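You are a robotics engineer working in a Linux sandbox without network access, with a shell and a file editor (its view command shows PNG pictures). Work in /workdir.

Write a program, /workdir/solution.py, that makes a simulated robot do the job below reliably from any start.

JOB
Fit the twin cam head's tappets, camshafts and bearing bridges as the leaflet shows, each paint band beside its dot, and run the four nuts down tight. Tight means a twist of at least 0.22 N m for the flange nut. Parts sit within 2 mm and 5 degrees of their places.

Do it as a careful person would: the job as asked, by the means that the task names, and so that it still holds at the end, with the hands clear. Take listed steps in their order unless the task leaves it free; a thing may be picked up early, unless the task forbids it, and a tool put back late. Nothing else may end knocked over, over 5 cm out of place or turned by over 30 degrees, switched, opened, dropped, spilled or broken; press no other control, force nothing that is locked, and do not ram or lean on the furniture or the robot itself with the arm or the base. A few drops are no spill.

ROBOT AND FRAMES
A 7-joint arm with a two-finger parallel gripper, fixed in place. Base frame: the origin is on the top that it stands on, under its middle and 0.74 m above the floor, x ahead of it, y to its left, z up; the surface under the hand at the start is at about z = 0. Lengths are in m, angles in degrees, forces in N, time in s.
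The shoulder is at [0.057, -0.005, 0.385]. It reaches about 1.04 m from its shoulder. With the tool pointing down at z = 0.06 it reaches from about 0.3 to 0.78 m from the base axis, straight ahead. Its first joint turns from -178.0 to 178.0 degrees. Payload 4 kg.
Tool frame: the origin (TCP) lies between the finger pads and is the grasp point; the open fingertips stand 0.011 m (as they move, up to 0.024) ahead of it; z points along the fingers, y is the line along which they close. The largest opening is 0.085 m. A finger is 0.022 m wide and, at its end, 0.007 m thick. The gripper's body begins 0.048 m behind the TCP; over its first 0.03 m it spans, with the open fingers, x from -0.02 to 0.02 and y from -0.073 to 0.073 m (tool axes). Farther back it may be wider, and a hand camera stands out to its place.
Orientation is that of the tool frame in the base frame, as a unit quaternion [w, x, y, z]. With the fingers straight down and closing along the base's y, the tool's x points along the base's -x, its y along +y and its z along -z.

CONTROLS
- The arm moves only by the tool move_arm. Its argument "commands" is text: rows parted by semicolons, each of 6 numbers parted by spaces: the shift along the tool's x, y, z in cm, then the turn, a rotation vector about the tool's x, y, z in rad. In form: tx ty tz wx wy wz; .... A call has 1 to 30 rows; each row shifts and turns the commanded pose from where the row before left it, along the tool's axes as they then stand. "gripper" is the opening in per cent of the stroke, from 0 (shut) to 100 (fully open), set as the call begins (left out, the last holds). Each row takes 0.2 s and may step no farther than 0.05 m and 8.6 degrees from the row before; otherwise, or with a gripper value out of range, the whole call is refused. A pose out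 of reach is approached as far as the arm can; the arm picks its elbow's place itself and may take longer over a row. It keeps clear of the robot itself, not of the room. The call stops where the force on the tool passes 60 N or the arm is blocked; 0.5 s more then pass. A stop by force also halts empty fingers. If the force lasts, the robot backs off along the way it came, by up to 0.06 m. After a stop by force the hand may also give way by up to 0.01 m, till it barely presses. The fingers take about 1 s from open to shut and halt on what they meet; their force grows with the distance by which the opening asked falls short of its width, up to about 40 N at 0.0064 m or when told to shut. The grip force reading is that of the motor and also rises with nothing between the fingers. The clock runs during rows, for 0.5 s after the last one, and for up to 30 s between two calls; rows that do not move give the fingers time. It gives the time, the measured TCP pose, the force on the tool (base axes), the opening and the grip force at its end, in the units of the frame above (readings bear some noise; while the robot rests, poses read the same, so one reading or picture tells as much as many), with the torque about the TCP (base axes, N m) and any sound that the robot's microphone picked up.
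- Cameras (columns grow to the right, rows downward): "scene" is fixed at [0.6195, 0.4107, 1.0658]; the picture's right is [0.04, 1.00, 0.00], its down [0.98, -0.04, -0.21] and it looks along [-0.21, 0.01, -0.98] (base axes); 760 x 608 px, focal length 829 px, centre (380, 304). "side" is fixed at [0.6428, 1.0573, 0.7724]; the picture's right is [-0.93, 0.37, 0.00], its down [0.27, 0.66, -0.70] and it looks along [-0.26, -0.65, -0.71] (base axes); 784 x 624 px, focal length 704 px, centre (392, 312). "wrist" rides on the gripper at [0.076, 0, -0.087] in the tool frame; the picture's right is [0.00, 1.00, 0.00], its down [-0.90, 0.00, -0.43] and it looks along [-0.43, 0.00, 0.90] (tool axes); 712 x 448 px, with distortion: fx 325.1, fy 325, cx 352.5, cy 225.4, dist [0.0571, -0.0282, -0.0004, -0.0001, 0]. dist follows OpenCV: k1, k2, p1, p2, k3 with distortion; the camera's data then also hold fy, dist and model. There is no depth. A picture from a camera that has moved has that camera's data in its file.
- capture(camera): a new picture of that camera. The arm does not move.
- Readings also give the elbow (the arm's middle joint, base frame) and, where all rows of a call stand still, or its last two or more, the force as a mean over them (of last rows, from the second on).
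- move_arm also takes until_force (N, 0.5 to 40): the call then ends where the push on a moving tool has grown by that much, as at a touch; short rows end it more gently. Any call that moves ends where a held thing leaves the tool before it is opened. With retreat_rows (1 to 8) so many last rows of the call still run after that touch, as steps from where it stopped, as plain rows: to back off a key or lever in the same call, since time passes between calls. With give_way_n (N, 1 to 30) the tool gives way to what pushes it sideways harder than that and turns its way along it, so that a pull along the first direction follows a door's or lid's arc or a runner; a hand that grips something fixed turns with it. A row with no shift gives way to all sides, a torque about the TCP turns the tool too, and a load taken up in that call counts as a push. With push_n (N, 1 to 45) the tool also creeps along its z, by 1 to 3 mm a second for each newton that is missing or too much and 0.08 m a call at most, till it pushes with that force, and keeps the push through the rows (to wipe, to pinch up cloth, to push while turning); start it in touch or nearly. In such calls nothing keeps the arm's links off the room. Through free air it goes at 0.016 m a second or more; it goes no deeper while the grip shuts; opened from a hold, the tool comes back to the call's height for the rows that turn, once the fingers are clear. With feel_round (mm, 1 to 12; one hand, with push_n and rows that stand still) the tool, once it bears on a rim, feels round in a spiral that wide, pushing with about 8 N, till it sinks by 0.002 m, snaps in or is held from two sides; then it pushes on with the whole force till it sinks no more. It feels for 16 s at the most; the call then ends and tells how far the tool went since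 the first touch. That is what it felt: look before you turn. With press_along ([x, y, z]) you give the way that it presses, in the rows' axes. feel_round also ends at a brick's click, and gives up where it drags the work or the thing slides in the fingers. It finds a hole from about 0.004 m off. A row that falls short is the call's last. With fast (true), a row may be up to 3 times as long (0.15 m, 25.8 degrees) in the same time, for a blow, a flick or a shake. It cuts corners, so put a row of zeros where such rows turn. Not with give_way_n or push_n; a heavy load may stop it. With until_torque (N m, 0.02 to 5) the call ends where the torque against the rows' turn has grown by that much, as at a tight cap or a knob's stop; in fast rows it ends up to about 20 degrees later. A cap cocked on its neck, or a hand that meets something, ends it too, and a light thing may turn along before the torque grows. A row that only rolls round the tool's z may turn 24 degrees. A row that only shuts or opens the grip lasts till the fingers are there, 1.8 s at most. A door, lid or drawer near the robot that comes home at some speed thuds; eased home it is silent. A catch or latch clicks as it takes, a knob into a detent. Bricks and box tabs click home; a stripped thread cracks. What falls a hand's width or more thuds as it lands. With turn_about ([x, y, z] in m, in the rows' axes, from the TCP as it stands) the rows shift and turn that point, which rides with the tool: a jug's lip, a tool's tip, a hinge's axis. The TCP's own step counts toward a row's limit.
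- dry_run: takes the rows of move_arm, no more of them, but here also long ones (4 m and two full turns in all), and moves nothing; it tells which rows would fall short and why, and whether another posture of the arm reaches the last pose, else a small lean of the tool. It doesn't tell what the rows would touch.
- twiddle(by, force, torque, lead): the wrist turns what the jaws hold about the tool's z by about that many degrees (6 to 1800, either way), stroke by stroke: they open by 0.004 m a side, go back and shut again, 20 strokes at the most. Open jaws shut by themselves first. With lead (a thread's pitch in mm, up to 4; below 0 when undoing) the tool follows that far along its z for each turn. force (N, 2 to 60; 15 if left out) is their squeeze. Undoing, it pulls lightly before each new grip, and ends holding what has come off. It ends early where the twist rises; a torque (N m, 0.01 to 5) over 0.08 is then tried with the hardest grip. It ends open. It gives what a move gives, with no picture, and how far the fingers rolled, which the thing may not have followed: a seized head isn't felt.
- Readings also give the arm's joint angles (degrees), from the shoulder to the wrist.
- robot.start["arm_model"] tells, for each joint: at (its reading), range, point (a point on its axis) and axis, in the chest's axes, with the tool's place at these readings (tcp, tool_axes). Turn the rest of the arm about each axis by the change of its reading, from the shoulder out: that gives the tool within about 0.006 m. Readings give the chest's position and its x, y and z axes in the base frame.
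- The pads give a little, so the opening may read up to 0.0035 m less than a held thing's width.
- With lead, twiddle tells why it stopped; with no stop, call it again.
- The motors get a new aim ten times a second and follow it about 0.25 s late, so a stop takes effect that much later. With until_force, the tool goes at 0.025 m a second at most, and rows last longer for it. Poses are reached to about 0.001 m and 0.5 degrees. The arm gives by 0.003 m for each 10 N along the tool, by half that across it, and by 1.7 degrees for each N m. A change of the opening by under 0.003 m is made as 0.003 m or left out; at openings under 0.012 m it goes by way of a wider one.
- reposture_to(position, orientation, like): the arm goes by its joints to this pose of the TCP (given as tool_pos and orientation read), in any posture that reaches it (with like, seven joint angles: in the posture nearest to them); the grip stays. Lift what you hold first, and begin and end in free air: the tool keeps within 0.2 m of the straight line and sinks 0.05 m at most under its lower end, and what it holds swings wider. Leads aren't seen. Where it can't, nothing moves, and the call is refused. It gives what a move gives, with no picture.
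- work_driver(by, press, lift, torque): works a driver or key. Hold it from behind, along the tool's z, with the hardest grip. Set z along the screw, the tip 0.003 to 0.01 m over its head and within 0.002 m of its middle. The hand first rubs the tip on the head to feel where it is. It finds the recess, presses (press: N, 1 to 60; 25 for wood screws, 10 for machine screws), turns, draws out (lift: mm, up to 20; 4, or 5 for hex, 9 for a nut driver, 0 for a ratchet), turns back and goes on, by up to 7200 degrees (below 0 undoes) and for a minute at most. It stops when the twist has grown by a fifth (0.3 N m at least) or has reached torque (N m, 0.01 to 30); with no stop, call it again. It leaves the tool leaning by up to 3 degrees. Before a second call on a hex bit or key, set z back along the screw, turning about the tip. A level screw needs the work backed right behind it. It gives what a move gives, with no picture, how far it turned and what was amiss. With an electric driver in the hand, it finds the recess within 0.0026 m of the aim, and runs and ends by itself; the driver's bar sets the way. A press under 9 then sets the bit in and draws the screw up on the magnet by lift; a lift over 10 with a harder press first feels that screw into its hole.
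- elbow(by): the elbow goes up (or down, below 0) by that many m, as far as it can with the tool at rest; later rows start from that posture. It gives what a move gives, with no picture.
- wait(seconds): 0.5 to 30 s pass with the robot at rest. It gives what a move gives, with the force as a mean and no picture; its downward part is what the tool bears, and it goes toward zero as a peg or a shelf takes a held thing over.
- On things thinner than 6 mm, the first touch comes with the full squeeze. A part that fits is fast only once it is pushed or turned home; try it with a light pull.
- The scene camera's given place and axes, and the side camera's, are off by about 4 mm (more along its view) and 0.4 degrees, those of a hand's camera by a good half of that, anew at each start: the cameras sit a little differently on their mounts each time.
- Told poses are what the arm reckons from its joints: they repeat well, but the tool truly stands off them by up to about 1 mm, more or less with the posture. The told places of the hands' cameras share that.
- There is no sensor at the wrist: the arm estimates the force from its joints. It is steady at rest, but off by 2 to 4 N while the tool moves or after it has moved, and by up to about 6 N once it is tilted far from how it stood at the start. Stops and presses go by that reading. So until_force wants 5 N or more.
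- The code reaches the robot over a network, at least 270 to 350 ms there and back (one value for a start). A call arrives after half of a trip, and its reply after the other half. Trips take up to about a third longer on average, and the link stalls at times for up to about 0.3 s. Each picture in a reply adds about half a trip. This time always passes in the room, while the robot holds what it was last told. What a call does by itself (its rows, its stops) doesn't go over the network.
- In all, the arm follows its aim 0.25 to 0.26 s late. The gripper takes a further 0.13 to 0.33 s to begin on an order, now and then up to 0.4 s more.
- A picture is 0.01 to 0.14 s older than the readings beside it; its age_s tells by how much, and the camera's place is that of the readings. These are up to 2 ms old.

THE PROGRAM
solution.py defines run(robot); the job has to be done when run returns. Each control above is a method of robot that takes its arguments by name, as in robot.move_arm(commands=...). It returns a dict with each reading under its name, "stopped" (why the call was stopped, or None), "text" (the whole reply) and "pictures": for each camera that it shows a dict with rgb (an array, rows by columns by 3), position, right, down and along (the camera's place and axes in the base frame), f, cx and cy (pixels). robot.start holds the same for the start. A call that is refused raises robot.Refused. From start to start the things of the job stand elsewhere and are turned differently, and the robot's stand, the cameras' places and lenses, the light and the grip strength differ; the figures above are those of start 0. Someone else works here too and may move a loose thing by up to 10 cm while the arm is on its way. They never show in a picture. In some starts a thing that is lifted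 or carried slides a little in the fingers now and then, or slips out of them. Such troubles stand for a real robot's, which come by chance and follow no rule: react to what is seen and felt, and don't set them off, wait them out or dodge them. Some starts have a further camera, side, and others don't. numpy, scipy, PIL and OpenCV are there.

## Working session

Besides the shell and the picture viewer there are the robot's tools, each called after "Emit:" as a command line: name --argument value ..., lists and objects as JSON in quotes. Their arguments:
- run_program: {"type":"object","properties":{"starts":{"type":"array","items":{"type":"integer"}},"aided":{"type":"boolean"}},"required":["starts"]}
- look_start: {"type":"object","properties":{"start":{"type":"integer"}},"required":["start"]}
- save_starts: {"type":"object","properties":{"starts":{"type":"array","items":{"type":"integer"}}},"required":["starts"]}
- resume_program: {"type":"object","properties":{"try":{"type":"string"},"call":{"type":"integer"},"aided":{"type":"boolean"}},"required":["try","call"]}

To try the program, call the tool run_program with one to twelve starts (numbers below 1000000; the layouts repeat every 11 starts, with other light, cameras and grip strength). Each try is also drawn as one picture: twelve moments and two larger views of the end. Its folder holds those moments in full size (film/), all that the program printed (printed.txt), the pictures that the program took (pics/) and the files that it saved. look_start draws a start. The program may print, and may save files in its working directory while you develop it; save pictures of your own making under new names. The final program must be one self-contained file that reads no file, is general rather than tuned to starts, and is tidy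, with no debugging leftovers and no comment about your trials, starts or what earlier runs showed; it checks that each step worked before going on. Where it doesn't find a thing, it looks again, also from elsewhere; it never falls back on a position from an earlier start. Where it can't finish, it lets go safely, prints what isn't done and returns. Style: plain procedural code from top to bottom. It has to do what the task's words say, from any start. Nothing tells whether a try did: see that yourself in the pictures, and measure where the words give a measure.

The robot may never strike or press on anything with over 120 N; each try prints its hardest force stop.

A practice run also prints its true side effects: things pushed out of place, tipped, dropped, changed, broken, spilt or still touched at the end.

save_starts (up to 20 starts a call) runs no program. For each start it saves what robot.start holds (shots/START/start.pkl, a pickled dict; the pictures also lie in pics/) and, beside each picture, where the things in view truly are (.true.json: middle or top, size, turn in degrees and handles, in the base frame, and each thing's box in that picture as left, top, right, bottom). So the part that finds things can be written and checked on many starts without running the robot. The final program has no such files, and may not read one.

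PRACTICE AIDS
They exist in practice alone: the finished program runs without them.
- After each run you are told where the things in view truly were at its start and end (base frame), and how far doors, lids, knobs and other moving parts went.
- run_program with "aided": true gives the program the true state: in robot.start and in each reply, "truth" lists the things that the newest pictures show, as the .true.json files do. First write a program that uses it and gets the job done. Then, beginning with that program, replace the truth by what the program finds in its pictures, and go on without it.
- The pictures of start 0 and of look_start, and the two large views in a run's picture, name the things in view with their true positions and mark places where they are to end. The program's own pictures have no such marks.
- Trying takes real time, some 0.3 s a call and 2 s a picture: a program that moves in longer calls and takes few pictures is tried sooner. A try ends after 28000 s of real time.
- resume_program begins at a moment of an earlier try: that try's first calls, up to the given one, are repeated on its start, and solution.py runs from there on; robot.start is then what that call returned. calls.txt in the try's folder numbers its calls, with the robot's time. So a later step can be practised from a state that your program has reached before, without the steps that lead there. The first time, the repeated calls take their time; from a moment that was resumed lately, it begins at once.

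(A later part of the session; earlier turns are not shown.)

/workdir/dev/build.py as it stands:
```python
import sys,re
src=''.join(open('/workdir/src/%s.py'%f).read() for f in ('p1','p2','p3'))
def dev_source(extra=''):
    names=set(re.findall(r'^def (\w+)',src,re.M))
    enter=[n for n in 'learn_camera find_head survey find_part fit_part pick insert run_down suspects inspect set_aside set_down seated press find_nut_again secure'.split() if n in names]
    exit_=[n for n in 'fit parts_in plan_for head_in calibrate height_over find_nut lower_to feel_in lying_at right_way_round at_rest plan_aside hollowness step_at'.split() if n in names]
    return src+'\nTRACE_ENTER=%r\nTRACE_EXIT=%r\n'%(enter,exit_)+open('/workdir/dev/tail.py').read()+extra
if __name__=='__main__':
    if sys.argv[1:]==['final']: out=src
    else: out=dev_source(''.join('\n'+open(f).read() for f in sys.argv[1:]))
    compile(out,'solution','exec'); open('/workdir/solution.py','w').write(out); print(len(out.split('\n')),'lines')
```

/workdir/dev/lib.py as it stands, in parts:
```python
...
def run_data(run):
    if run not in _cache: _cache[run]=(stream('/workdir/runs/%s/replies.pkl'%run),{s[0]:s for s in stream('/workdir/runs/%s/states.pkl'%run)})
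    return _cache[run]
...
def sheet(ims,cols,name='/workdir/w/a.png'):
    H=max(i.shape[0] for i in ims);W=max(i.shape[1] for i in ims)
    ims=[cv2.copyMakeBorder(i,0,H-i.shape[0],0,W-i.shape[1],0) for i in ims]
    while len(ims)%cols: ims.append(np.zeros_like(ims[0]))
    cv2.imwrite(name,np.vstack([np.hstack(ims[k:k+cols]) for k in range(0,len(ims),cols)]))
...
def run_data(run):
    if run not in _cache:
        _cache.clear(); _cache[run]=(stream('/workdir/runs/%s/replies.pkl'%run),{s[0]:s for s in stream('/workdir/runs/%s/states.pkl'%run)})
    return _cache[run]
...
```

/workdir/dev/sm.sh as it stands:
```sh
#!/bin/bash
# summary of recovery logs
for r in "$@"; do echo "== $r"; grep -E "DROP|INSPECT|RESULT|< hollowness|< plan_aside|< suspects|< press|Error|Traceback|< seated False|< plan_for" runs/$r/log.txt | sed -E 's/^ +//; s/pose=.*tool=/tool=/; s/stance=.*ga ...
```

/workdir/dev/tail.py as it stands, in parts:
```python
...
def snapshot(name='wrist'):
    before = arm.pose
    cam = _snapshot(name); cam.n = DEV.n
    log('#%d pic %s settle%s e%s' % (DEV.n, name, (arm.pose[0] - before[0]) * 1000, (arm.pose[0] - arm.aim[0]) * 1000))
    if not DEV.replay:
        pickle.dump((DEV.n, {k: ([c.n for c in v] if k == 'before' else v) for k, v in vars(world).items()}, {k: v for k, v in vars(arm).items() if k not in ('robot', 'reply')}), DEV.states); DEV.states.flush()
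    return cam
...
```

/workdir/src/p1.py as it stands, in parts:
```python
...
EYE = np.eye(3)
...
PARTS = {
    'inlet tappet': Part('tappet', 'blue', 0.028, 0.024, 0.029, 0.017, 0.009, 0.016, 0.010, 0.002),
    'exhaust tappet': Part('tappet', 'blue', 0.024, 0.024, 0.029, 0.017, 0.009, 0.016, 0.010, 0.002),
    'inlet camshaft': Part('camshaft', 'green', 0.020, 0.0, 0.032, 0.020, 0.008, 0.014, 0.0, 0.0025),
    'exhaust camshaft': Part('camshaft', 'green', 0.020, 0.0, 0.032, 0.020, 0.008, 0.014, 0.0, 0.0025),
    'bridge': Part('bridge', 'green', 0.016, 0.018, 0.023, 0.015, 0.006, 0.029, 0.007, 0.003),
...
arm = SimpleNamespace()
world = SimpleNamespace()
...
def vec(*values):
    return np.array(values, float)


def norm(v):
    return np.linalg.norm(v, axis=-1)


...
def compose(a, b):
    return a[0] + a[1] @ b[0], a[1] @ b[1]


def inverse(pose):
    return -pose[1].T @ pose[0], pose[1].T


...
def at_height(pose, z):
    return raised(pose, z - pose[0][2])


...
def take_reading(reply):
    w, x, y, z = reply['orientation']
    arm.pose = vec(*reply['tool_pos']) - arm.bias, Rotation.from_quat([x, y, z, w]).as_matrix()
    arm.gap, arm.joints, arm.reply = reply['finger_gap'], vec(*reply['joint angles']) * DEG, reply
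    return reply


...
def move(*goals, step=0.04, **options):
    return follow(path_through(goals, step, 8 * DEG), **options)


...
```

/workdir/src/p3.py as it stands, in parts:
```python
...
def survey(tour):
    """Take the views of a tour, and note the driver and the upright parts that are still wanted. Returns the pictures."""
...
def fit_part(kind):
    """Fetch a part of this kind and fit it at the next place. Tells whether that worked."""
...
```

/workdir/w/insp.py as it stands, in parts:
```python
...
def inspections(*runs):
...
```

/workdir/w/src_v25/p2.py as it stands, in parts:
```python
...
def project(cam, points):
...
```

View /workdir/w/a.png

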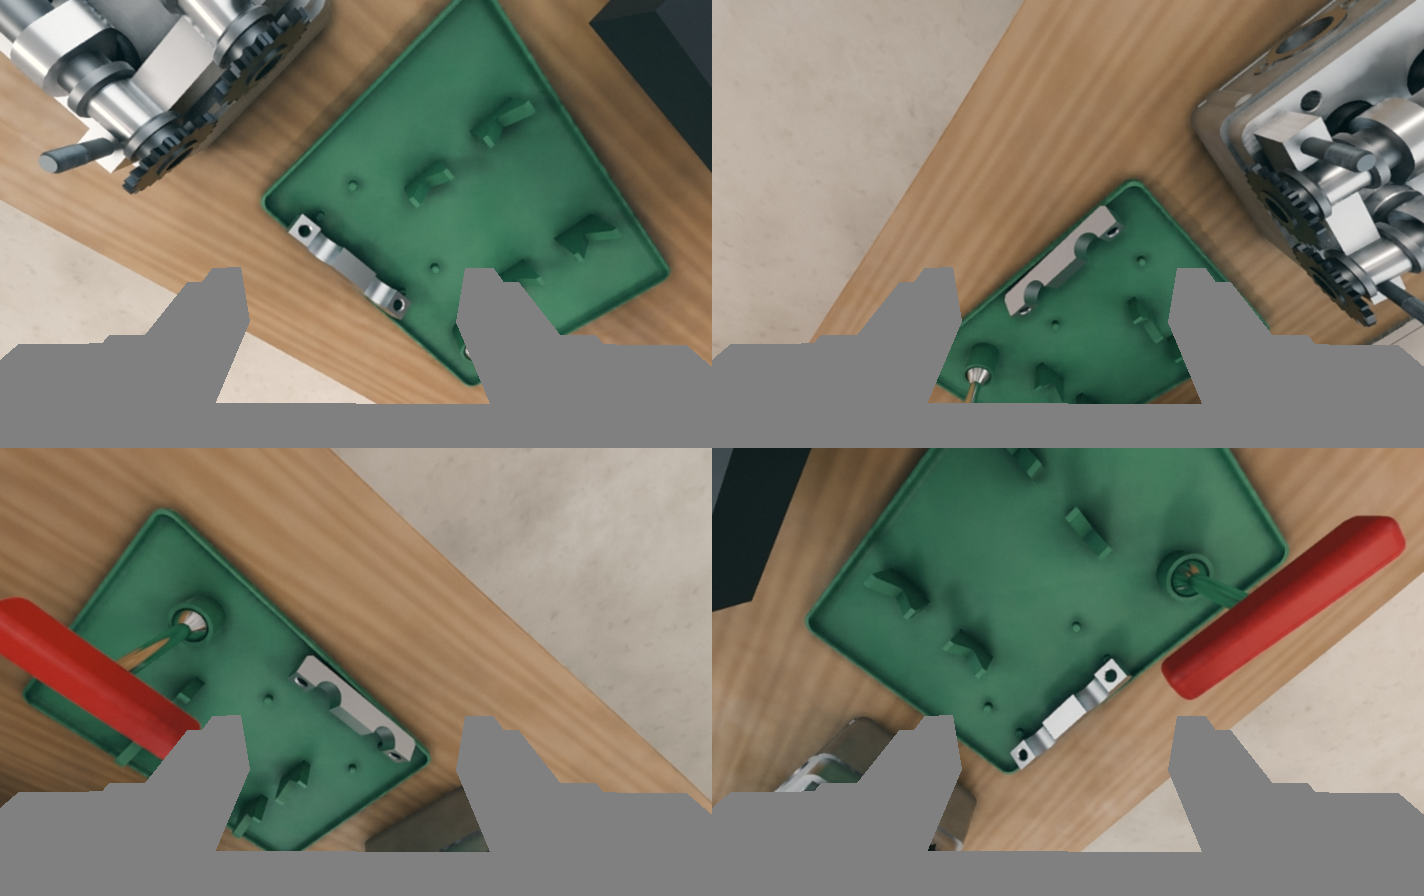

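```bash
cd /workdir && for f in dev/x_drop.py dev/x_slip.py dev/o_mix.py dev/x_deep.py dev/x_short.py; do echo "== $f"; head -50 $f | cut -c1-200; done; grep -n "resume" -r w/*.py dev/*.py | head; sed -n '566,600p' runs/032_start13/log.txt | cut -c1-200; grep -n "^27[0-9] \|^28[0-9] " runs/032_start13/calls.txt | head -20 | tr '\n' ';'
```

```text
== dev/x_drop.py
def do_job(todo):
    rng = np.random.default_rng(int(arm.robot.start['pictures']['scene']['rgb'].sum()) % 100000)
    learn_camera(); find_trays()
    for colour in ('green', 'blue'): survey_tray(colour)
    dropped = []
    order = ['inlet tappet', 'nut', 'exhaust tappet', 'nut', 'bridge', ['inlet camshaft', 'exhaust camshaft'][rng.integers(2)]]
    for kind in order:
        if not loose(kind): continue
        place = [p for k, p in todo if k == kind][0]
        set_jaws(opening(kind))
        thing = min(loose(kind), key=lambda thing: norm(thing.pose[0] - world.head[0]))
        plan = plan_for(thing, place)
        world.loose = [other for other in world.loose if other is not thing]
        if not (plan and pick(thing, plan)): continue
        a, b = aloft(arm.aim), aloft(tool_for(plan.put))
        s = rng.uniform(0.15, 0.9)
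        yaw, lean = yaw_and_lean(a[1])
        lean = lean + vec(rng.uniform(-35, 35), rng.uniform(-35, 35)) * DEG * (0.4 if 'cam' in kind else 1)
        p = a[0] + s * (b[0] - a[0])
        travel(drawn_in((p + 0.01 * UP, attitude(yaw, lean))))
        set_jaws(0.05); world.held = None
        move((arm.aim[0], attitude(yaw)))
        look_at(vec(*p[:2], 0.02), 0.33)
        truth = arm.robot.capture(camera='wrist')['truth']; truth = truth['things'] if isinstance(truth, dict) else truth
        name = {'nut': 'flange nut', 'bridge': 'bearing bridge'}.get(kind, kind)
        known = [t.pose[0] for t in loose(kind)] + [d[1] for d in dropped if d[0] == kind]
        new = [t for t in truth if t['name'] == name and all(norm(vec(*t['centre'][:2]) - k[:2]) > 0.012 for k in known)]
        log('DROP', kind, 'from', show(p), 'truth', new)
        if not new: continue
        c = vec(*new[0]['centre']); dropped.append((kind, c))
        cams = []
        first = 1 if wrist_roll() > 0 else -1
        for roll in (110, 0, -110):
            cams.append(look_at(c, 0.2, first * roll * DEG).n)
        low = raised(arm.aim, 0)
        axes = arm.aim[1]; low = (c - axes @ (CAMERA + 0.15 * unit(vec(-0.35, 0, 0.94))), axes)
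        pts = top_points(head_boxes() + world.driver + [b for t in world.loose for b in part_boxes(t.kind, t.pose)])
        if min(clearance(raised(low, u), 0.05, pts) for u in (0, .03, .06)) > 0.012 and in_reach(low):
            move(aloft(low), low); cams.append(snapshot().n); move(aloft(low))
        log('VIEWS', kind, list(c), cams)
    todo.clear()
== dev/x_slip.py
# practice: let go of parts on the way, then leave the rest to the program
def truth_near(kind, p, r=0.12):
    truth = DEV.truth if hasattr(DEV, 'truth') else []
    truth = truth['things'] if isinstance(truth, dict) else truth
    name = {'nut': 'flange nut', 'bridge': 'bearing bridge'}.get(kind, kind)
    ts = sorted([t for t in truth if t['name'] == name], key=lambda t: norm(vec(*t['centre']) - p))
    return ' '.join('%s y%.0f tilt%d' % (vec(*t['centre']) * 1000, t['yaw'], t.get('tilt', -1)) for t in ts[:1])
_keep = Spy.keep
def keep(self, name, kw, r):
    if name == 'capture' and 'truth' in r: DEV.truth = r['truth']
    _keep(self, name, kw, r)
Spy.keep = keep
_inspect2 = inspect
def inspect(kind, spot, expected=None):
    ok = _inspect2(kind, spot, expected)
    got = world.loose[-1].pose if ok else None
    log('INSPECT', kind, '#%d' % DEV.n, 'got', ok and '%s tilt%.0f' % (middle_of(kind, got) * 1000, tilt_of(got[1]) / DEG), 'truth', truth_near(kind, spot))
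    return ok
_insert2 = insert
def insert(plan):
    if DEV.drop:
        mode = DEV.drop; DEV.drop = False; rng = DEV.rng
        a, b = aloft(arm.aim), aloft(tool_for(plan.put))
        yaw, lean = yaw_and_lean(a[1])
        if mode == 'home':
            move(raised(arm.aim, rng.uniform(0.02, 0.08))); set_jaws(0.05); log('DROP', world.kind, 'home'); world.held = None
            move(aloft(arm.aim)); return False
        if mode == 'head':
            travel((b[0] + vec(*rng.uniform(-0.004, 0.004, 2), 0), b[1])); set_jaws(0.05); log('DROP', world.kind, 'head'); world.held = None
            return False
        new = lean + vec(rng.uniform(-25, 25), rng.uniform(-25, 25)) * DEG * (0.3 if 'cam' in world.kind else 1)
        p = a[0] + rng.uniform(0.05, 1.0) * (b[0] - a[0])
        travel(drawn_in((p, attitude(yaw, new))))
        set_jaws(0.05); log('DROP', world.kind, show(p)); world.held = None
        move((arm.aim[0], attitude(yaw, lean)))
        return False
    return _insert2(plan)
def do_job():
    DEV.rng = np.random.default_rng(SEED + int(arm.robot.start['pictures']['scene']['rgb'].sum()) % 100000)
    learn_camera(); find_trays(); plan_tour()
    todo = list(world.todo); shape = None
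    first = [todo[k] for k, _ in ORDER]
    world.todo = first + [t for t in todo if not any(t is f for f in first)]
    for k, drop in ORDER:
        kind, place = todo[k]
        if PARTS[kind].shape != shape:
            shape, world.before = PARTS[kind].shape, survey(world.tour)
        DEV.drop = drop
        ok = fit_part(kind)
        snapshot()
== dev/o_mix.py
SEED = 2; ORDER = [(0, True), (8, True), (9, False), (10, True), (11, False), (12, True), (13, True)]
def run_down(place):
    move(raised(arm.aim, 0.02)); return True
== dev/x_deep.py
for _k in ('inlet tappet', 'exhaust tappet'):
    PARTS[_k] = PARTS[_k]._replace(bite=0.017, slack=0.012)
_do_job = do_job
def do_job(todo):
    del todo[4:]
    _do_job(todo)
== dev/x_short.py
_steps=steps
def steps():
    s=list(_steps()); return [s[0],s[6]]
    #271 t445.2 11r <[ 98.5 388.3  31.9] y-7.8 l[0.2 0. ]> e[-0.2  0.1  0. ] F[-1.   2.   0.4] T0.02 g20.9/0 j7 -81 until_force=7 
    < lower_to  1.03e-05
    #272 t446.9 1r <[ 98.5 388.3  32.2] y-7.8 l[0.2 0.1]> e[-0.2  0.1  0.3] F[-0.7  2.2  0.8] T0.03 g16.0/36 j7 -81 gap=0 
  < pick  True
  > insert {grip=<[0.  0.  8.9] y0.0 tilt180 to0> take=<[ 98.5 388.5  23. ] y-7.8> put=<[102.5   0.  104. ] y-90.0>}
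    #273 t448.9 17r <[113.7 382.9 170.8] y1.1 l[-0.1  0.2]> e[-128.2   50.2    0.8] F[-1.8  1.2  0. ] T0.05 g0.0/30 j7 -76  heard: thud ; stopped in row 7: the held thing left the tool; the commanded 
  < insert  False
  > find_part bridge [113.7 382.9   0. ]
    > find_head
      #274 t451.4 8r <[340.5 314.2 246.7] y-32.9 l[0.2 0.1]> e[ 0.5 -0.7  0.2] F[-1.7  2.5 -0.5] T-0.25 g0.0/29 j7 -72  
      #275 pic wrist settle[-0.  -0.2  0.1] e[ 0. -0. -0.]
      < head_in  <[342.7 313.    0. ] y168.9>
    < find_head  True
    > survey [(array([0.6, 0.3, 0. ]), 0.33, ['inlet tappet', 'exhaust tappet', 'nut'], np.float64(1.0456667521481648)) (array([0.3, 0.3, 0. ]), 0.44, [], np.float64(0.7028604709536914)) (array([0. , 
      #276 t454.5 1r <[340.4 314.2 246.7] y-32.9 l[0.2 0.1]> e[-0.   0.1 -0.1] F[-1.5  2.1 -0.6] T-0.25 g0.0/29 j7 -72  
      #277 t456.8 1r <[340.3 314.2 246.6] y-32.9 l[0.2 0.1]> e[-0.1  0.1 -0.2] F[-1.5  2.1 -0.6] T-0.26 g84.8/0 j7 -72 gap=0.0852 
      #278 t461.0 17r <[635.7 319.7 251.2] y88.4 l[0.2 0.5]> e[-0.3  0.3 -1.6] F[-1.5  1.9  0.3] T-0.05 g84.8/0 j7 55  
      #279 pic wrist settle[-0.4  0.5  0.5] e[-0.3  0.1 -0.1]
      < parts_in  [{nut <[711.5 388.2  19. ] y44.5> n80 s0.96 m0.71 d[-0.2  0.3  0. ] [0.  0.  2.5]} {nut <[565.  353.9  19. ] y46.2> n76 s0.93 m0.69 d[0.3 0.  0. ] [-0.  -0.  -1.8]} {nut <[662.5 376.
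      #280 t464.5 9r <[343.  351.2 359.8] y88.1 l[ 0.2 -0.1]> e[-1.  -0.2  0.7] F[-2.8  1.   0. ] T-0.07 g84.8/0 j7 30  
      #281 pic wrist settle[ 0.8 -0.2 -0.2] e[-0.1 -0.1  0.2]
      #282 t467.8 10r <[ 14.9 339.4 252.8] y88.2 l[ 0.2 -0.2]> e[-0.2  0.3 -0.1] F[-0.2  0.6  0.6] T-0.21 g84.8/0 j7 -22  
      #283 pic wrist settle[-0.5  0.4  0.1] e[-0.4  0.2  0. ]
      #284 t473.3 20r <[ 11.5 320.1 252.9] y-112.2 l[ 0.2 -0.3]> e[ 0.4 -0.1  0. ] F[-0.1  1.3 -0.9] T-0.25 g84.8/0 j7 109  
      #285 pic wrist settle[-0.1 -0.3 -0.2] e[ 0.2 -0.2 -0.1]
      < parts_in  [{bridge <[103.3 395.6  23. ] y-4.6> n108 s1.00 m0.59 d[-0.3  0.2  0. ] [ 0.  -0.  -0.2]}]
      #287 t484.3 43r <[341.8 274.1 360.5] y-91.9 l[-0.3 -0.2]> e[ 0.2 -0.7  1.4] F[-1.2  0.3 -0.5] T-0.14 g84.8/0 j7 -135  
      #288 pic wrist settle[-0.2 -0.4 -0.5] e[ 0.  -0.5  0.4]
      #289 t487.8 9r <[635.2 299.2 253.2] y-91.8 l[-0.3 -0.2]> e[-0.2 -0.6  0.3] F[-0.6  1.2 -0.7] T-0.07 g84.8/0 j7 -117  
      #290 pic wrist settle[-0.5  0.  -0.2] e[-0.4 -0.2  0.1]
      < parts_in  [{nut <[711.2 388.   19. ] y42.3> n80 s1.00 m0.76 d[ 0.1 -0.2  0. ] [ 0.  -0.   0.3]} {nut <[662.5 376.6  19. ] y42.5> n80 s1.00 m0.75 d[ 0.1 -0.1  0. ] [-0.   0.   0.5]} {nut <[613.
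    < survey  [pic279 pic281 pic283 pic285]
    > inspect bridge [103.3 395.6  14. ] None
      #292 t493.0 14r <[138.6 350.8 170.3] y-51.4 l[-0.   0.1]> e[-0.3 -0.4  0.3] F[ 0.   0.3 -0.4] T-0.14 g84.8/0 j7 -134  
      #293 t495.1 2r <[138.5 351.8 140.5] y-51.4 tilt180 to-0> e[-0.4  0.6  0.4] F[-1.6  1.4  1.3] T0.01 g84.8/0 j7 -134 until_force=12 
270:270 442.0 s capture;271:271 445.2 s move_arm;272:272 446.9 s move_arm;273:273 448.9 s move_arm;274:274 451.4 s move_arm;275:275 451.7 s capture;276:276 454.5 s move_arm;277:277 456.8 s move_arm;278:278 461.0 s move_arm;279:279 461.4 s capture;280:280 464.5 s move_arm;281:281 464.8 s capture;282:282 467.8 s move_arm;283:283 468.2 s capture;284:284 473.3 s move_arm;285:285 473.7 s capture;286:286 480.9 s move_arm;287:287 484.3 s move_arm;288:288 484.7 s capture;289:289 487.8 s move_arm;
```

```bash
cd /workdir && cat > dev/mkresume.py <<'EOF'
# usage: mkresume.py RUN:N ...  (N = a picture call); writes dev/x_resume.py
exec(open('/workdir/dev/lib.py').read())
import sys,base64,zlib
states={}
for a in sys.argv[1:]:
    run,n=a.split(':'); n=int(n); R,S=run_data(run)
    w,am=dict(S[n][1]),dict(S[n][2]); w['before']=[]
    if w['places'] is not None: w['places']=None; w['room']=None; w['easel']=np.zeros((0,3))
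    last=max(k for k in range(n) if 'tool_pos' in R[k][2])
    states[tuple(R[last][2]['tool_pos'])]=(w,am); print(a,'resume at call',last,R[last][2]['clock'],len(w['todo']))
blob=base64.b64encode(zlib.compress(pickle.dumps(states))).decode()
open('/workdir/dev/x_resume.py','w').write('''
import base64, zlib
STATES = pickle.loads(zlib.decompress(base64.b64decode(%r)))
def _run(robot):
    w, a = STATES[min(STATES, key=lambda k: norm(vec(*k) - robot.start['tool_pos']))]
    vars(world).update(w); vars(arm).update(a); arm.robot = robot; take_reading(robot.start); world.held = None
    shape = None
    while world.todo:
        kind = world.todo[0][0]
        if PARTS[kind].shape != shape:
            if shape: world.before = survey(world.tour)
            shape = PARTS[kind].shape
        if not fit_part(kind): break
    move(at_height(arm.aim, 0.25)); snapshot()
    print('left', len(world.todo), len(world.untightened))
'''%blob)
EOF
python3 dev/mkresume.py 032_start13:275 032_start41:752 && python3 dev/build.py dev/x_truth.py dev/x_resume.py
```

```text
032_start13:275 resume at call 274 451.4 5
032_start41:752 resume at call 751 1234.8 3
2150 lines
```

Emit:
resume_program --try "032_start13" --call 274 --aided true

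```text
start 13: the program ran to its end; ended at 1601 s after 534 calls; force stops 0; side effects: none; picture: runs/033_start13/film.png
truly, at the start (base frame, m): twin cam head middle [0.343, 0.312, 0.058], turned 169.0 degrees; inlet tappet middle [0.736, 0.28, 0.017], turned -167.0 degrees; inlet tappet middle [0.688, 0.269, 0.017], turned -167.0 degrees; inlet tappet middle [0.639, 0.258, 0.017], turned -167.0 degrees; inlet tappet middle [0.59, 0.246, 0.017], turned -167.0 degrees; inlet camshaft middle [0.036, 0.265, 0.032], turned 172.0 degrees; exhaust tappet middle [0.724, 0.334, 0.017], turned -167.0 degrees; exhaust tappet middle [0.675, 0.323, 0.017], turned -167.0 degrees; exhaust tappet middle [0.627, 0.311, 0.017], turned -167.0 degrees; exhaust tappet middle [0.578, 0.3, 0.017], turned -167.0 degrees; exhaust camshaft middle [0.043, 0.32, 0.032], turned 172.0 degrees; bearing bridge middle [0.094, 0.353, 0.014], turned 82.0 degrees; bearing bridge middle [0.099, 0.387, 0.014], turned 82.0 degrees; flange nut middle [0.711, 0.388, 0.015], turned -167.0 degrees; flange nut middle [0.663, 0.376, 0.015], turned -167.0 degrees; flange nut middle [0.614, 0.365, 0.015], turned -167.0 degrees
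truly, at the end (base frame, m): twin cam head middle [0.348, 0.317, 0.058], turned 169.0 degrees; inlet tappet middle [0.268, 0.304, 0.058], turned 30.0 degrees; inlet tappet middle [0.308, 0.296, 0.058], turned -147.0 degrees; inlet tappet middle [0.376, 0.283, 0.058], turned -150.0 degrees; inlet tappet middle [0.416, 0.275, 0.058], turned -1.0 degrees; inlet camshaft middle [0.335, 0.291, 0.086], turned 169.0 degrees; exhaust tappet middle [0.279, 0.359, 0.058], turned -1.0 degrees; exhaust tappet middle [0.319, 0.351, 0.058], turned -125.0 degrees; exhaust tappet middle [0.387, 0.338, 0.058], turned -156.0 degrees; exhaust tappet middle [0.427, 0.329, 0.058], turned -2.0 degrees; exhaust camshaft middle [0.346, 0.346, 0.086], turned 169.0 degrees; bearing bridge middle [0.449, 0.297, 0.095], turned -11.0 degrees; bearing bridge middle [0.247, 0.338, 0.095], turned 169.0 degrees; flange nut middle [0.237, 0.291, 0.108], turned -145.0 degrees; flange nut middle [0.256, 0.384, 0.108], turned -115.0 degrees; flange nut middle [0.439, 0.25, 0.108], turned 156.0 degrees
left 0 0
robot time 1600, calls 534, pics 90, real 2074
```

Emit:
resume_program --try "032_start41" --call 751 --aided true

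```text
start 41: the program ran to its end; ended at 3756 s after 1411 calls; force stops 7, the hardest at 60 N; side effects: none; picture: runs/034_start41/film.png
truly, at the start (base frame, m): twin cam head middle [0.244, 0.327, 0.058], turned 78.0 degrees; inlet tappet middle [0.698, 0.303, 0.017], turned -160.0 degrees; inlet tappet middle [0.651, 0.287, 0.017], turned -160.0 degrees; inlet tappet middle [0.604, 0.27, 0.017], turned -160.0 degrees; inlet tappet middle [0.557, 0.253, 0.017], turned -160.0 degrees; inlet camshaft middle [-0.013, 0.25, 0.032], turned 174.0 degrees; exhaust tappet middle [0.679, 0.355, 0.017], turned -160.0 degrees; exhaust tappet middle [0.632, 0.338, 0.017], turned -160.0 degrees; exhaust tappet middle [0.585, 0.322, 0.017], turned -160.0 degrees; exhaust tappet middle [0.538, 0.305, 0.017], turned -160.0 degrees; exhaust camshaft middle [-0.007, 0.305, 0.032], turned 174.0 degrees; bearing bridge middle [0.042, 0.34, 0.014], turned 84.0 degrees; bearing bridge middle [0.045, 0.374, 0.014], turned 84.0 degrees; flange nut middle [0.661, 0.407, 0.015], turned -160.0 degrees; flange nut middle [0.614, 0.39, 0.015], turned -160.0 degrees; flange nut middle [0.567, 0.374, 0.015], turned -160.0 degrees
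truly, at the end (base frame, m): twin cam head middle [0.245, 0.327, 0.058], turned 78.0 degrees; inlet tappet middle [0.234, 0.406, 0.058], turned -88.0 degrees; inlet tappet middle [0.225, 0.366, 0.058], turned -135.0 degrees; inlet tappet middle [0.211, 0.299, 0.058], turned -128.0 degrees; inlet tappet middle [0.202, 0.259, 0.058], turned -90.0 degrees; inlet camshaft middle [0.219, 0.339, 0.086], turned 78.0 degrees; exhaust tappet middle [0.289, 0.394, 0.058], turned -140.0 degrees; exhaust tappet middle [0.28, 0.354, 0.058], turned -92.0 degrees; exhaust tappet middle [0.265, 0.287, 0.058], turned -139.0 degrees; exhaust tappet middle [0.256, 0.247, 0.058], turned -136.0 degrees; exhaust camshaft middle [0.274, 0.327, 0.086], turned 78.0 degrees; bearing bridge middle [0.223, 0.225, 0.095], turned 78.0 degrees; bearing bridge middle [0.267, 0.427, 0.095], turned 78.0 degrees; flange nut middle [0.313, 0.417, 0.108], turned -173.0 degrees; flange nut middle [0.177, 0.236, 0.108], turned -113.0 degrees; flange nut middle [0.153, 0.257, 0.007], turned -85.0 degrees
left 1 1
robot time 3755, calls 1411, pics 187, real 3277
```

```bash
cd /workdir; W=330 dev/sm.sh 034_start41 | grep -v "< plan_for  {\|plan_for  None" | sed -E 's/rest=.*//' | head -60; grep -n "push_n=25" -A2 runs/03[34]_start*/log.txt | sed -E 's/stops so far: [0-9]+, the hardest at 60 N//' | cut -c24-220
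```

```text
== 034_start41
< suspects  [[133.  267.7   6. ]]
INSPECT nut #258 got [129.4 266.8   8.1] tilt100 truth [130. 268.   8.] y-96 tilt104
< plan_aside  {price=59.77 tool=<[122.9 276.5  27.5] y120.0 l[-20.  -0.]> width=0.01751 rank=0 miss=0.6981 gap=0.02951}
< suspects  [[132.1 271.    8.1]]
INSPECT nut #301 got [129.9 266.4   8.1] tilt100 truth [130. 268.   8.] y-94 tilt104
< plan_aside  {price=75.29 tool=<[123.7 275.6  27.3] y120.0 l[-40.  -0.]> width=0.01748 rank=0 miss=0.6981 gap=0.02948}
< suspects  [[144.2 255.5  20. ]]
INSPECT nut #354 got [138.2 259.5  13. ] tilt75 truth [135. 258.   8.] y-165 tilt93
< plan_aside  None
< suspects  [[146.8 255.7  20. ]]
INSPECT nut #470 got [138.  257.8  13. ] tilt75 truth [135. 258.   8.] y-165 tilt93
< plan_aside  {price=26.35 tool=<[128.2 255.1  33.3] y15.7 l[5. 0.]> width=0.0174 rank=0 miss=0.6981 gap=0.0294}
< suspects  [[142.9 254.4  20. ]]
INSPECT nut #511 got [137.5 257.7  13. ] tilt75 truth [135. 258.   8.] y-165 tilt93
< plan_aside  {price=33.02 tool=<[127.8 254.9  32. ] y-164.3 l[-5.  0.]> width=0.0174 rank=1 miss=0 gap=0.0294}
< suspects  [[155.4 257.3   6. ]]
INSPECT nut #549 got [153.2 257.6   8.1] tilt100 truth [153. 257.   7.] y-85 tilt106
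< plan_aside  None
< suspects  [[155.2 255.1   7. ]]
INSPECT nut #651 got [152.4 257.6   8.1] tilt100 truth [153. 257.   7.] y-85 tilt106
< plan_aside  None
< suspects  [[155.1 258.    6. ]]
INSPECT nut #756 got [152.4 257.5   8.1] tilt100 truth [153. 257.   7.] y-85 tilt106
< plan_aside  None
< suspects  [[154.7 259.1  10. ]]
INSPECT nut #865 got [152.  257.8   8.1] tilt100 truth [153. 257.   7.] y-85 tilt106
< plan_aside  None
< suspects  [[159.3 256.4   6. ]]
INSPECT nut #966 got [152.6 257.9   8.1] tilt100 truth [153. 257.   7.] y-85 tilt106
< plan_aside  None
< suspects  [[156.6 256.5   9. ]]
INSPECT nut #1071 got [152.2 257.9   8.1] tilt100 truth [153. 257.   7.] y-85 tilt106
< plan_aside  {price=65.62 tool=<[140.7 263.9  27.6] y150.0 l[-30.   0.]> width=0.01666 rank=0 miss=0.6981 gap=0.02366}
< suspects  [[155.  257.9   5. ]]
INSPECT nut #1109 got [152.8 258.1   8.1] tilt100 truth [153. 257.   7.] y-85 tilt106
< plan_aside  None
< suspects  [[157.6 259.8   4. ]]
INSPECT nut #1211 got [152.9 257.3   8.1] tilt100 truth [153. 257.   7.] y-85 tilt106
< plan_aside  None
< suspects  [[159.  258.5   6. ]]
INSPECT nut #1309 got [152.3 258.2   8.1] tilt100 truth [153. 257.   7.] y-85 tilt106
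< plan_aside  None
< suspects  [[155.9 259.9   5. ]]
INSPECT nut #1409 got [153.4 257.2   8.1] tilt100 truth [153. 257.   7.] y-85 tilt106
t:157:      #117 t1458.8 12r <[177.5 236.8 128.8] y-160.1 l[-0.1  0.4]> e[ 1.   0.3 -2.4] F[ 2.1 -3.2 25.5] T0.21 g14.8/31 j7 63 push_n=25 
t-158-      #118 t1460.9 6r <[177.6 236.8 128.9] y-160.4 l[0.1 0.3]> e[0.1 0.  0.1] F[ 3.  -1.5  2.5] T0.14 g14.8/30 j7 63 push_n=3 
t-159-      #119 t1462.7 1r <[176.8 237.3 129.1] y-160.4 l[0.1 0.3]> e[-0.8  0.5  0.2] F[2.2 0.3 1.2] T-0.01 g20.7/0 j7 63 gap=0.021 

t:311:      #222 t1675.6 12r <[315.6 418.5 128.9] y-160.0 l[-0.1  0.4]> e[ 2.2  0.6 -2. ] F[ 1.  -6.6 24.4] T0.10 g14.8/31 j7 107 push_n=25 
t-312-      #223 t1677.7 6r <[315.5 418.3 129. ] y-160.1 l[-0.3  0.1]> e[-0.1 -0.2  0.1] F[4.8 0.6 2.2] T0.06 g14.4/30 j7 106 push_n=3 
t-313-      #224 t1679.2 1r <[313.7 418.1 128.6] y-160.1 l[0.1 0.3]> e[-1.8 -0.2 -0.4] F[ 2.4 -2.   3.7] T0.05 g20.7/0 j7 107 gap=0.021 
```

```bash
cd /workdir && grep -n -A9 "< plan_aside  {" runs/034_start41/log.txt | grep -v "find_head\|pic wrist\|head_in\|survey" | sed -E 's/stops so far: [0-9]+, the hardest at 60 N//; s/stance=.*rest=/rest=/; s/ +/ /g' | cut -c1-290
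```

```text
373: < plan_aside {price=59.77 pose=<[128.8 270.7 7.4] y-82.1 tilt100 to98> grip=<[-21. 5.1 3. ] y62.3 tilt99 to-7> tool=<[122.9 276.5 27.5] y120.0 l[-20. -0.]> width=0.01751 rank=0 miss=0.6981 rest=<[ 73.8 450.5 14.6] y0.0 tilt40 to0> gap=0.02951}
374- #263 t1774.3 1r <[111.2 255.5 81.3] y-150.2 l[-0.1 -0.2]> e[ 0.1 0.2 -0. ] F[ 1.4 -0.1 0.4] T-0.02 g29.6/0 j7 37 gap=0.02951 
375- #264 t1778.5 16r <[123.1 276.4 169.9] y120.2 l[-19.9 0.2]> e[ 0.3 -0.2 -0.1] F[-0.4 -0.3 -0.3] T0.12 g29.6/0 j7 -16 
376- #266 t1786.7 31r <[121.6 278.1 47.2] y120.2 l[-19.9 -0. ]> e[-1.2 1.5 -0.3] F[ 0.1 -0.7 -0.1] T0.25 g29.6/0 j7 -29 until_force=14 
377- < lower_to -0.0002821
378- #267 t1788.8 5r <[122.4 277.3 31.2] y120.2 l[-19.9 -0. ]> e[-0.4 0.7 3.7] F[2.3 0.1 2.4] T-0.12 g29.6/0 j7 -31 until_force=7 ; stopped in row 5: the force on the tool changed by as much as was asked; the commanded pose now lies on the ro
379- < lower_to 0.003718
380- < set_aside None
381- > find_part nut [129.4 266.8 0. ]
--
438: < plan_aside {price=75.29 pose=<[129.3 270.2 7.4] y-81.0 tilt100 to99> grip=<[-20.7 4.8 2.7] y28.4 tilt117 to-15> tool=<[123.7 275.6 27.3] y120.0 l[-40. -0.]> width=0.01748 rank=0 miss=0.6981 rest=<[ 72.7 451.2 15.4] y0.0 tilt40 to0> gap=0.02948}
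439- #314 t1901.6 1r <[110.8 258.5 83.3] y-149.9 l[ 0.1 -0.1]> e[ 0.3 0. -0. ] F[ 1.3 -1.2 1.2] T0.06 g29.6/0 j7 38 gap=0.02948 
440- #315 t1906.2 18r <[123.7 275.8 209.6] y119.8 l[-39.9 0.1]> e[ 0.1 0.1 -0.4] F[ 1.3 0.1 -0.7] T-0.03 g29.6/0 j7 -3 
441- #317 t1916.2 41r <[122.5 277.6 47.3] y120.2 l[-39.8 0.3]> e[-1.1 1.9 0. ] F[0.8 0.2 1.1] T0.21 g29.6/0 j7 -12 until_force=14 
442- < lower_to 4.959e-05
443- #318 t1918.7 6r <[122.7 277.5 30.2] y120.0 l[-40.2 0.2]> e[-0.9 1.8 2.9] F[1. 1.1 2.4] T-0.08 g29.6/0 j7 -12 until_force=7 ; stopped in row 6: the force on the tool changed by as much as was asked; the commanded pose now lies on the ro
444- < lower_to 0.00295
445- #319 t1920.3 1r <[121. 276.9 31.3] y119.5 l[-40.2 0.4]> e[-2.5 1.1 1. ] F[-3.5 -2. 4. ] T-0.26 g9.4/30 j7 -12 gap=0 
446- > set_down <[ 55.9 458.4 34.2] y13.6 l[ 17.5 -17.6]>
447- #320 t1922.0 23r <[123.6 276.8 167. ] y120.0 l[-39.9 -0.1]> e[ 67.7 -181.6 -3. ] F[1.6 0.4 0.6] T-0.13 g0.0/25 j7 -6 ; stopped in row 4: the held thing left the tool; the commanded pose is now the measured one
--
566: < plan_aside {price=26.35 pose=<[141.7 258.9 14. ] y15.7 tilt75 to16> grip=<[-22.2 -0. -8.6] y0.0 tilt100 to0> tool=<[128.2 255.1 33.3] y15.7 l[5. 0.]> width=0.0174 rank=0 miss=0.6981 rest=<[ 44.4 452.1 18.6] y120.0 tilt40 to120> gap=0.0294}
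567- #474 t2150.0 1r <[125.3 249.6 96.3] y-153.6 l[2.9 2.6]> e[-0.5 0.1 -0. ] F[ 1.3 -0.2 1.3] T-0.05 g28.9/0 j7 48 gap=0.0294 
568- #475 t2156.2 27r <[128.5 255.2 170.1] y15.5 l[ 4.9 -0.2]> e[0.3 0.1 0.1] F[ 0.6 -1.9 0.7] T-0.07 g28.9/0 j7 -98 
569- #476 t2163.1 30r <[129.3 255.2 52.9] y15.6 l[ 5.1 -0.1]> e[ 1.1 0.1 -0.3] F[0.4 0.1 1. ] T0.07 g28.9/0 j7 -105 until_force=14 
570- < lower_to -0.0003423
571- #477 t2164.4 5r <[129.2 255.1 51.1] y15.6 l[ 5.1 -0.1]> e[ 1. 0. 17.9] F[ 0. -0.5 0.4] T0.00 g28.9/0 j7 -105 until_force=7 ; stopped in row 2: the force on the tool changed by as much as was asked; the commanded pose now lies on the ro
572- < lower_to 0.01786
573- < set_aside None
574- > find_part nut [138. 257.8 0. ]
--
628: < plan_aside {price=33.02 pose=<[141.2 258.7 14. ] y15.7 tilt75 to16> grip=<[-20.9 0. -8.8] y180.0 tilt100 to-0> tool=<[127.8 254.9 32. ] y-164.3 l[-5. 0.]> width=0.0174 rank=1 miss=0 rest=<[ 48.8 453.1 7.4] y-150.0 tilt100 to30> gap=0.0294}
629- #516 t2259.7 1r <[122. 248.1 96.5] y-153.3 l[3.1 2.7]> e[-0.1 0.1 0.2] F[ 0.1 -0.3 1.3] T0.06 g29.6/0 j7 57 gap=0.0294 
630- #517 t2261.8 5r <[127.5 255.4 170.7] y-164.4 l[-5.1 0. ]> e[-0.3 0.5 0.7] F[-0.8 -1.2 0.5] T0.04 g29.6/0 j7 52 
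631- #518 t2268.6 30r <[128.4 255.3 52.7] y-164.4 l[-4.9 -0. ]> e[0.6 0.4 0.7] F[ 0.6 -0.4 0.3] T0.06 g29.6/0 j7 5 until_force=14 
632- < lower_to 0.0007348
633- #519 t2270.0 6r <[128.6 255.2 51.2] y-164.4 l[-4.9 -0. ]> e[ 0.8 0.3 19.2] F[ 1.6 -0.6 1.7] T-0.09 g29.6/0 j7 5 until_force=7 ; stopped in row 2: the force on the tool changed by as much as was asked; the commanded pose now lies on the ro
634- < lower_to 0.01923
635- < set_aside None
636- > find_part nut [137.5 257.7 0. ]
--
1021: < plan_aside {price=65.62 pose=<[151.3 261.7 7.4] y-76.5 tilt100 to103> grip=<[-20.7 9.8 1. ] y58.2 tilt101 to-22> tool=<[140.7 263.9 27.6] y150.0 l[-30. 0.]> width=0.01666 rank=0 miss=0.6981 rest=<[ 48.8 451.1 16.9] y0.0 tilt40 to0> gap=0.02366}
1022- #1077 t3181.4 1r <[134.3 246. 85. ] y-155.4 l[-0.2 -0.2]> e[-0. 0.1 0.3] F[ 1.4 -0.7 2.9] T0.06 g24.6/0 j7 100 gap=0.02366 
1023- #1078 t3187.0 12r <[140.4 264.5 170.7] y150.0 l[-30.1 -0.1]> e[-0.3 0.6 0.7] F[ 1. -0.2 1.5] T0.17 g24.6/0 j7 17 
1024- #1079 t3193.9 31r <[139.8 265.1 62.6] y150.1 l[-30.1 -0.2]> e[-0.9 1.2 14.9] F[2. 1.8 3.2] T-0.21 g24.6/0 j7 2 until_force=14 ; stopped in row 30: the force on the tool changed by as much as was asked; the commanded pose now lies on the r
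1025- < lower_to 0.01493
1026- #1080 t3195.4 9r <[139.6 264.7 62.5] y150.1 l[-30.1 -0.1]> e[-1.1 0.8 34.8] F[ 0. -0.8 1.7] T-0.05 g24.6/0 j7 2 until_force=7 ; stopped in row 2: the force on the tool changed by as much as was asked; the commanded pose now lies on the ro
1027- < lower_to 0.03483
1028- < set_aside None
1029- > find_part nut [152.2 257.9 0. ]
```

```bash
cd /workdir && cat > w/t85.py <<'EOF'
exec(open('/workdir/w/insp.py').read())
I=[i for i in inspections('034_start41') if i.kind=='nut' and i.real]
ims=[]
for i in [I[k] for k in (0,2,5)]:
    for n in (i.pics+i.pics)[:4]:
        c=at(i.run,n); u,v=project(c,i.c).astype(int); im=cv2.copyMakeBorder(raw(i.run,n),110,110,110,110,0)[v:v+220,u:u+220,::-1]
        ims.append(cv2.resize(im,None,fx=1.6,fy=1.6,interpolation=cv2.INTER_CUBIC))
    print(compose(inverse(world.head),(i.c,EYE))[0])
sheet(ims,4)
EOF
python3 w/t85.py
```

```text
[-0.0794  0.1025  0.008 ]
[-0.0878  0.0944  0.008 ]
[-0.0858  0.0775  0.007 ]
```

View /workdir/w/a.png

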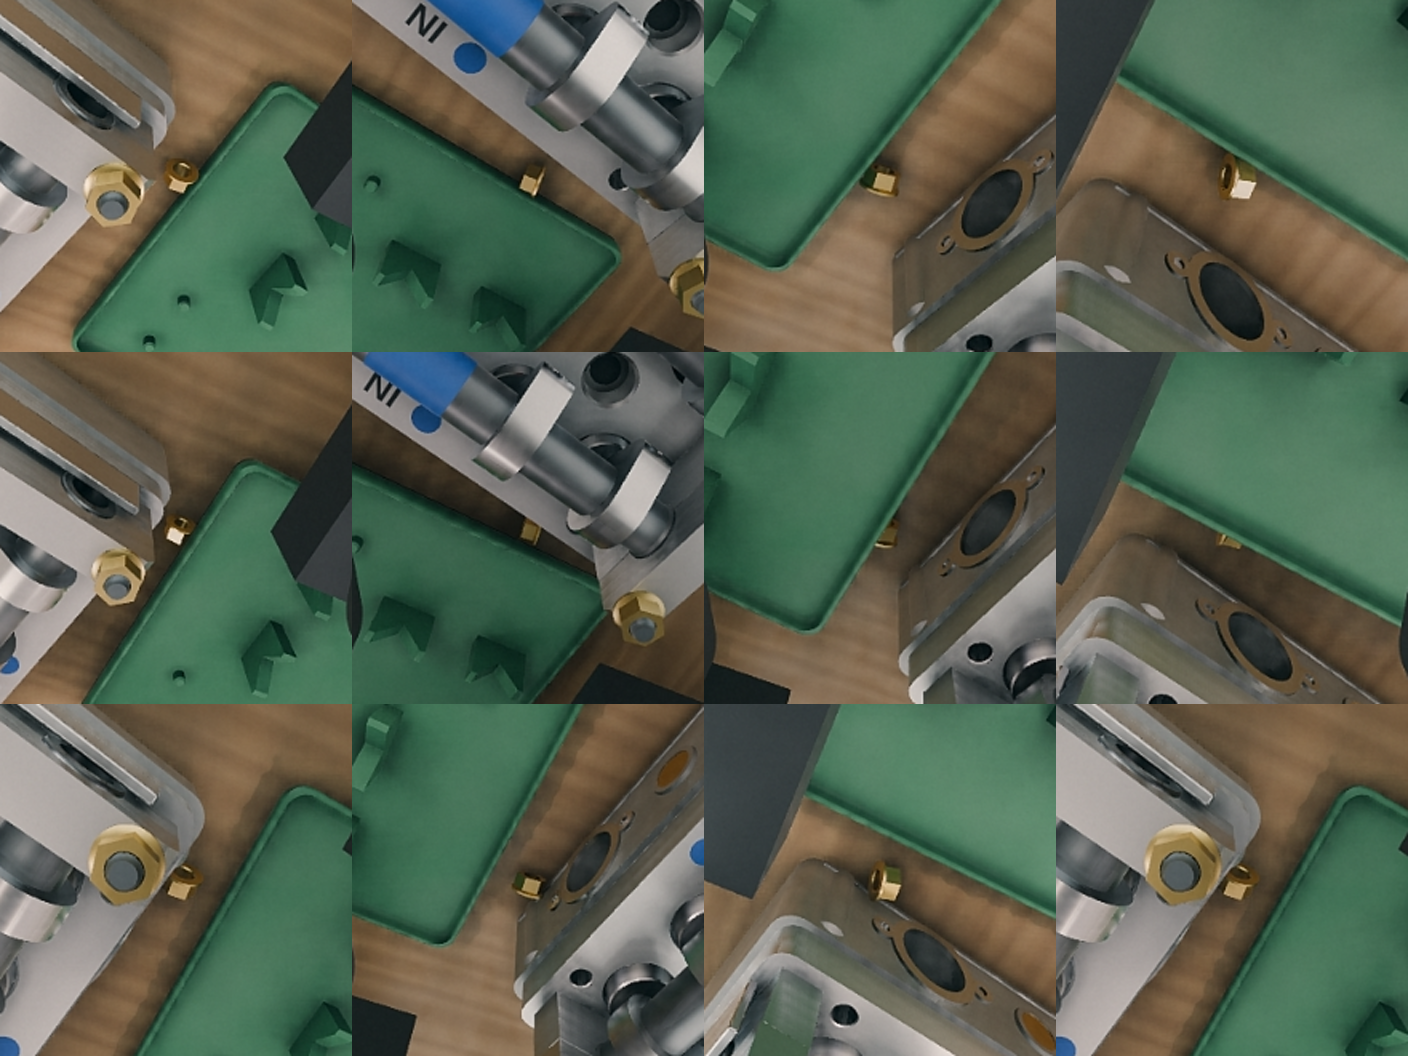

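```bash
cd /workdir && grep -c "< pick  False" runs/02[2456]_start*/log.txt runs/032_start*/log.txt | grep -v ":0"; python3 dev/build.py final && python3 - <<'EOF'
import ast,re,collections
s=open('/workdir/solution.py').read(); t=ast.parse(s)
defs=[n.name for n in t.body if isinstance(n,ast.FunctionDef)]
consts=[x.id for n in t.body if isinstance(n,ast.Assign) for tt in n.targets for x in ast.walk(tt) if isinstance(x,ast.Name)]
imps=[(a.asname or a.name) for n in t.body if isinstance(n,(ast.Import,ast.ImportFrom)) for a in n.names]
use=collections.Counter(x.id for x in ast.walk(t) if isinstance(x,ast.Name) and isinstance(x.ctx,ast.Load))
print('unused',[n for n in defs+consts+imps if not use[n]])
for f in t.body:
    if isinstance(f,ast.FunctionDef):
        st={x.id for x in ast.walk(f) if isinstance(x,ast.Name) and isinstance(x.ctx,ast.Store)}|{a.arg for a in f.args.args}
        ld={x.id for x in ast.walk(f) if isinstance(x,ast.Name) and isinstance(x.ctx,ast.Load)}
        if st-ld-{'_'}: print(f.name,st-ld-{'_'})
        sh=st&set(defs)
        if sh: print('shadow',f.name,sh)
at=collections.Counter((x.attr,isinstance(x.ctx,ast.Load)) for x in ast.walk(t) if isinstance(x,ast.Attribute))
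kw={k.arg for x in ast.walk(t) if isinstance(x,ast.Call) and getattr(x.func,'id',getattr(x.func,'attr',''))in('SimpleNamespace','update') for k in x.keywords}
print('attrs never read',[a for a in kw|{a for a,l in at if not l} if a and not at[(a,True)]])
L=s.split('\n'); print(collections.Counter(min(len(l)//5*5,200) for l in L if len(l)>115))
for i,l in enumerate(L):
    if len(l)>120: print(i+1,len(l),l)
EOF
```

```text
runs/022_start27/log.txt:1
2019 lines
unused ['run']
shadow grid_of {'steps'}
shadow find_edges {'steps'}
shadow plan_view {'steps'}
shadow round_spots {'steps'}
attrs never read ['spread']
Counter({120: 31, 115: 19, 125: 6, 135: 1, 140: 1})
303 121     return min(norm(np.maximum(np.abs(local - centre) - half, 0)).min() for (centre, _), half in hand_boxes(ORIGIN, gap))
680 124             pieces += [straight(view, *bends[k:k + 2], side, face) for k, face in ((0, UP), (1, along), (2, -UP), (4, -UP))]
751 129         rows = np.vstack([circle(0 * UP, 0.0042, 24, BRASS), flange[(flange[:, 1] @ unit(eye) > -0.1) & (pose[0][2] < 0.03)]] + [
908 121                 found = fit('head', pose, [cam], freedom(x=0.01, y=0.01, z=0.008, yaw=0.1), (0.005, 0.004, 0.003, 0.002))
982 138     grey = tinge(top, 'blue') < (0.17 if kind == 'exhaust tappet' else 0.08) and tinge(top, 'green') < 0.08 and tinge(top, 'yellow') < 0.1
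1087 124         tilts, turns = ((0, 25, 50, 75, 100, 125, 150, 180), (0, 20, 40)) if shape == 'nut' else ((0, 25, 45, 65, 90), (0,))
1091 126             for pitch in vec(-28, -14, 0, 14, 28) * DEG for roll in np.arange(0, 360, 90 if shape == 'bridge' else 360) * DEG]
1124 125     """Places round centre, at its height, at which the pictures show a new patch of the part's colour, with their scores."""
1134 121     """How much the tappet's lower end, rather than its top, looks like the mouth of a cup: dark within a lighter rim."""
1251 123     """Views of each stop, a spot, a distance and the kinds sought there, with the picture laid along the row both ways."""
1269 122     """Take the views of a tour, and note the driver and the upright parts that are still wanted. Returns the pictures."""
1302 128     flats, (places, *_) = zip(*[plan_view(without(cam, head_boxes()), world.head[0], 0.6, CELL) for cam in cams + world.before])
1329 122     patches = [(score, spot, views) for views, heights, half in ((beside, low, 0.65), (cams, high, 0.15)) for z in heights
1416 124     return any(found) or len(loose(kind)) >= wanted(kind) or any(inspect(kind, spot) for spot in suspects(kind, cams, near))
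1453 121         grip = compose(rolled(ORIGIN, turn), (vec(0.008 * shaft, 0, -depth) - tip_length(part.width) * axes[:, 2], axes))
1466 125     return in_reach(tool) and in_reach(aloft(tool)) and abs(roll_of(tool)) < 160 * DEG and wrist_of(tool) @ world.front > 0.1
1490 121     edges = [box((centre * [1, 1, 0], axes), *ranges, (TRAY_FLOOR, TRAY_RIM)) for (centre, axes), (x, y, _) in world.pans
1529 124     """Where the jaws may close on a part as it lies: its pose, a frame in it whose y they close along, a width and a price.
1536 122         return [(thing.pose, (vec(0.008, 0, 0), turned([roll * DEG, 0, 0])), part.width, 0) for roll in range(0, 180, 10)]
1554 122     """Whether the hand may be held with each of these upward directions in its own frame; the camera is on its x side."""
1567 123     floor = max(lowest_of(kind, thing.pose), level_at(middle_of(kind, thing.pose)) * (shape in ('tappet', 'nut'))) + 0.0012
1570 123         for axes in (clasp[1] @ attitude(side, (pitch * DEG, 0)) for side in (0, np.pi) for pitch in range(-180, 180, 10)):
1576 121                 costs = prices + extra + 3 * leans + 1000 * drops + 200 * abs(along) + 0.02 / depth + 15 * balks_at(tool)
1580 124                         yield SimpleNamespace(price=costs[k], pose=pose, grip=grip, tool=tool, width=width, rank=ends[k][0],
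1607 122     """Where there is room to set down a part that is gripped and turned as the option says: a camshaft on its cradles."""
1617 122                 and (shaft or on_bare_table(hull_of(kind, rest)) and (not option.rank or can_go_on(kind, rest, points)))):
1624 123     options = [option for option in sorted(turning_grips(thing), key=lambda option: option.price) if workable(option.tool)]
1717 122         seen = fit(world.kind, guess, [cam], free, (0.002, 0.0015, 0.0012), np.c_[along, across, np.cross(along, across)])
1762 124     seen = fit(kind, compose(world.head, place), [cam], freedom(x=0.0003, y=0.0003, z=0.005), (0.006, 0.003, 0.002, 0.0012))
1916 121     """Of the loose parts of this kind, one that has given least trouble: a stray first, else the nearest to the head."""
1922 123     """See that a part at its place is seated, or run a nut down from this height, and tick the step off if it is there."""
2006 142     vars(world).update(todo=list(steps()), untightened=[], head=None, berth=None, fitted=[], loose=[], driver=[], trays={}, pans=[], homes={},
2007 125                        front=None, tour=[], before=[], balked=[], refused=[], easel=np.zeros((0, 3)), places=None, room=None,
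```

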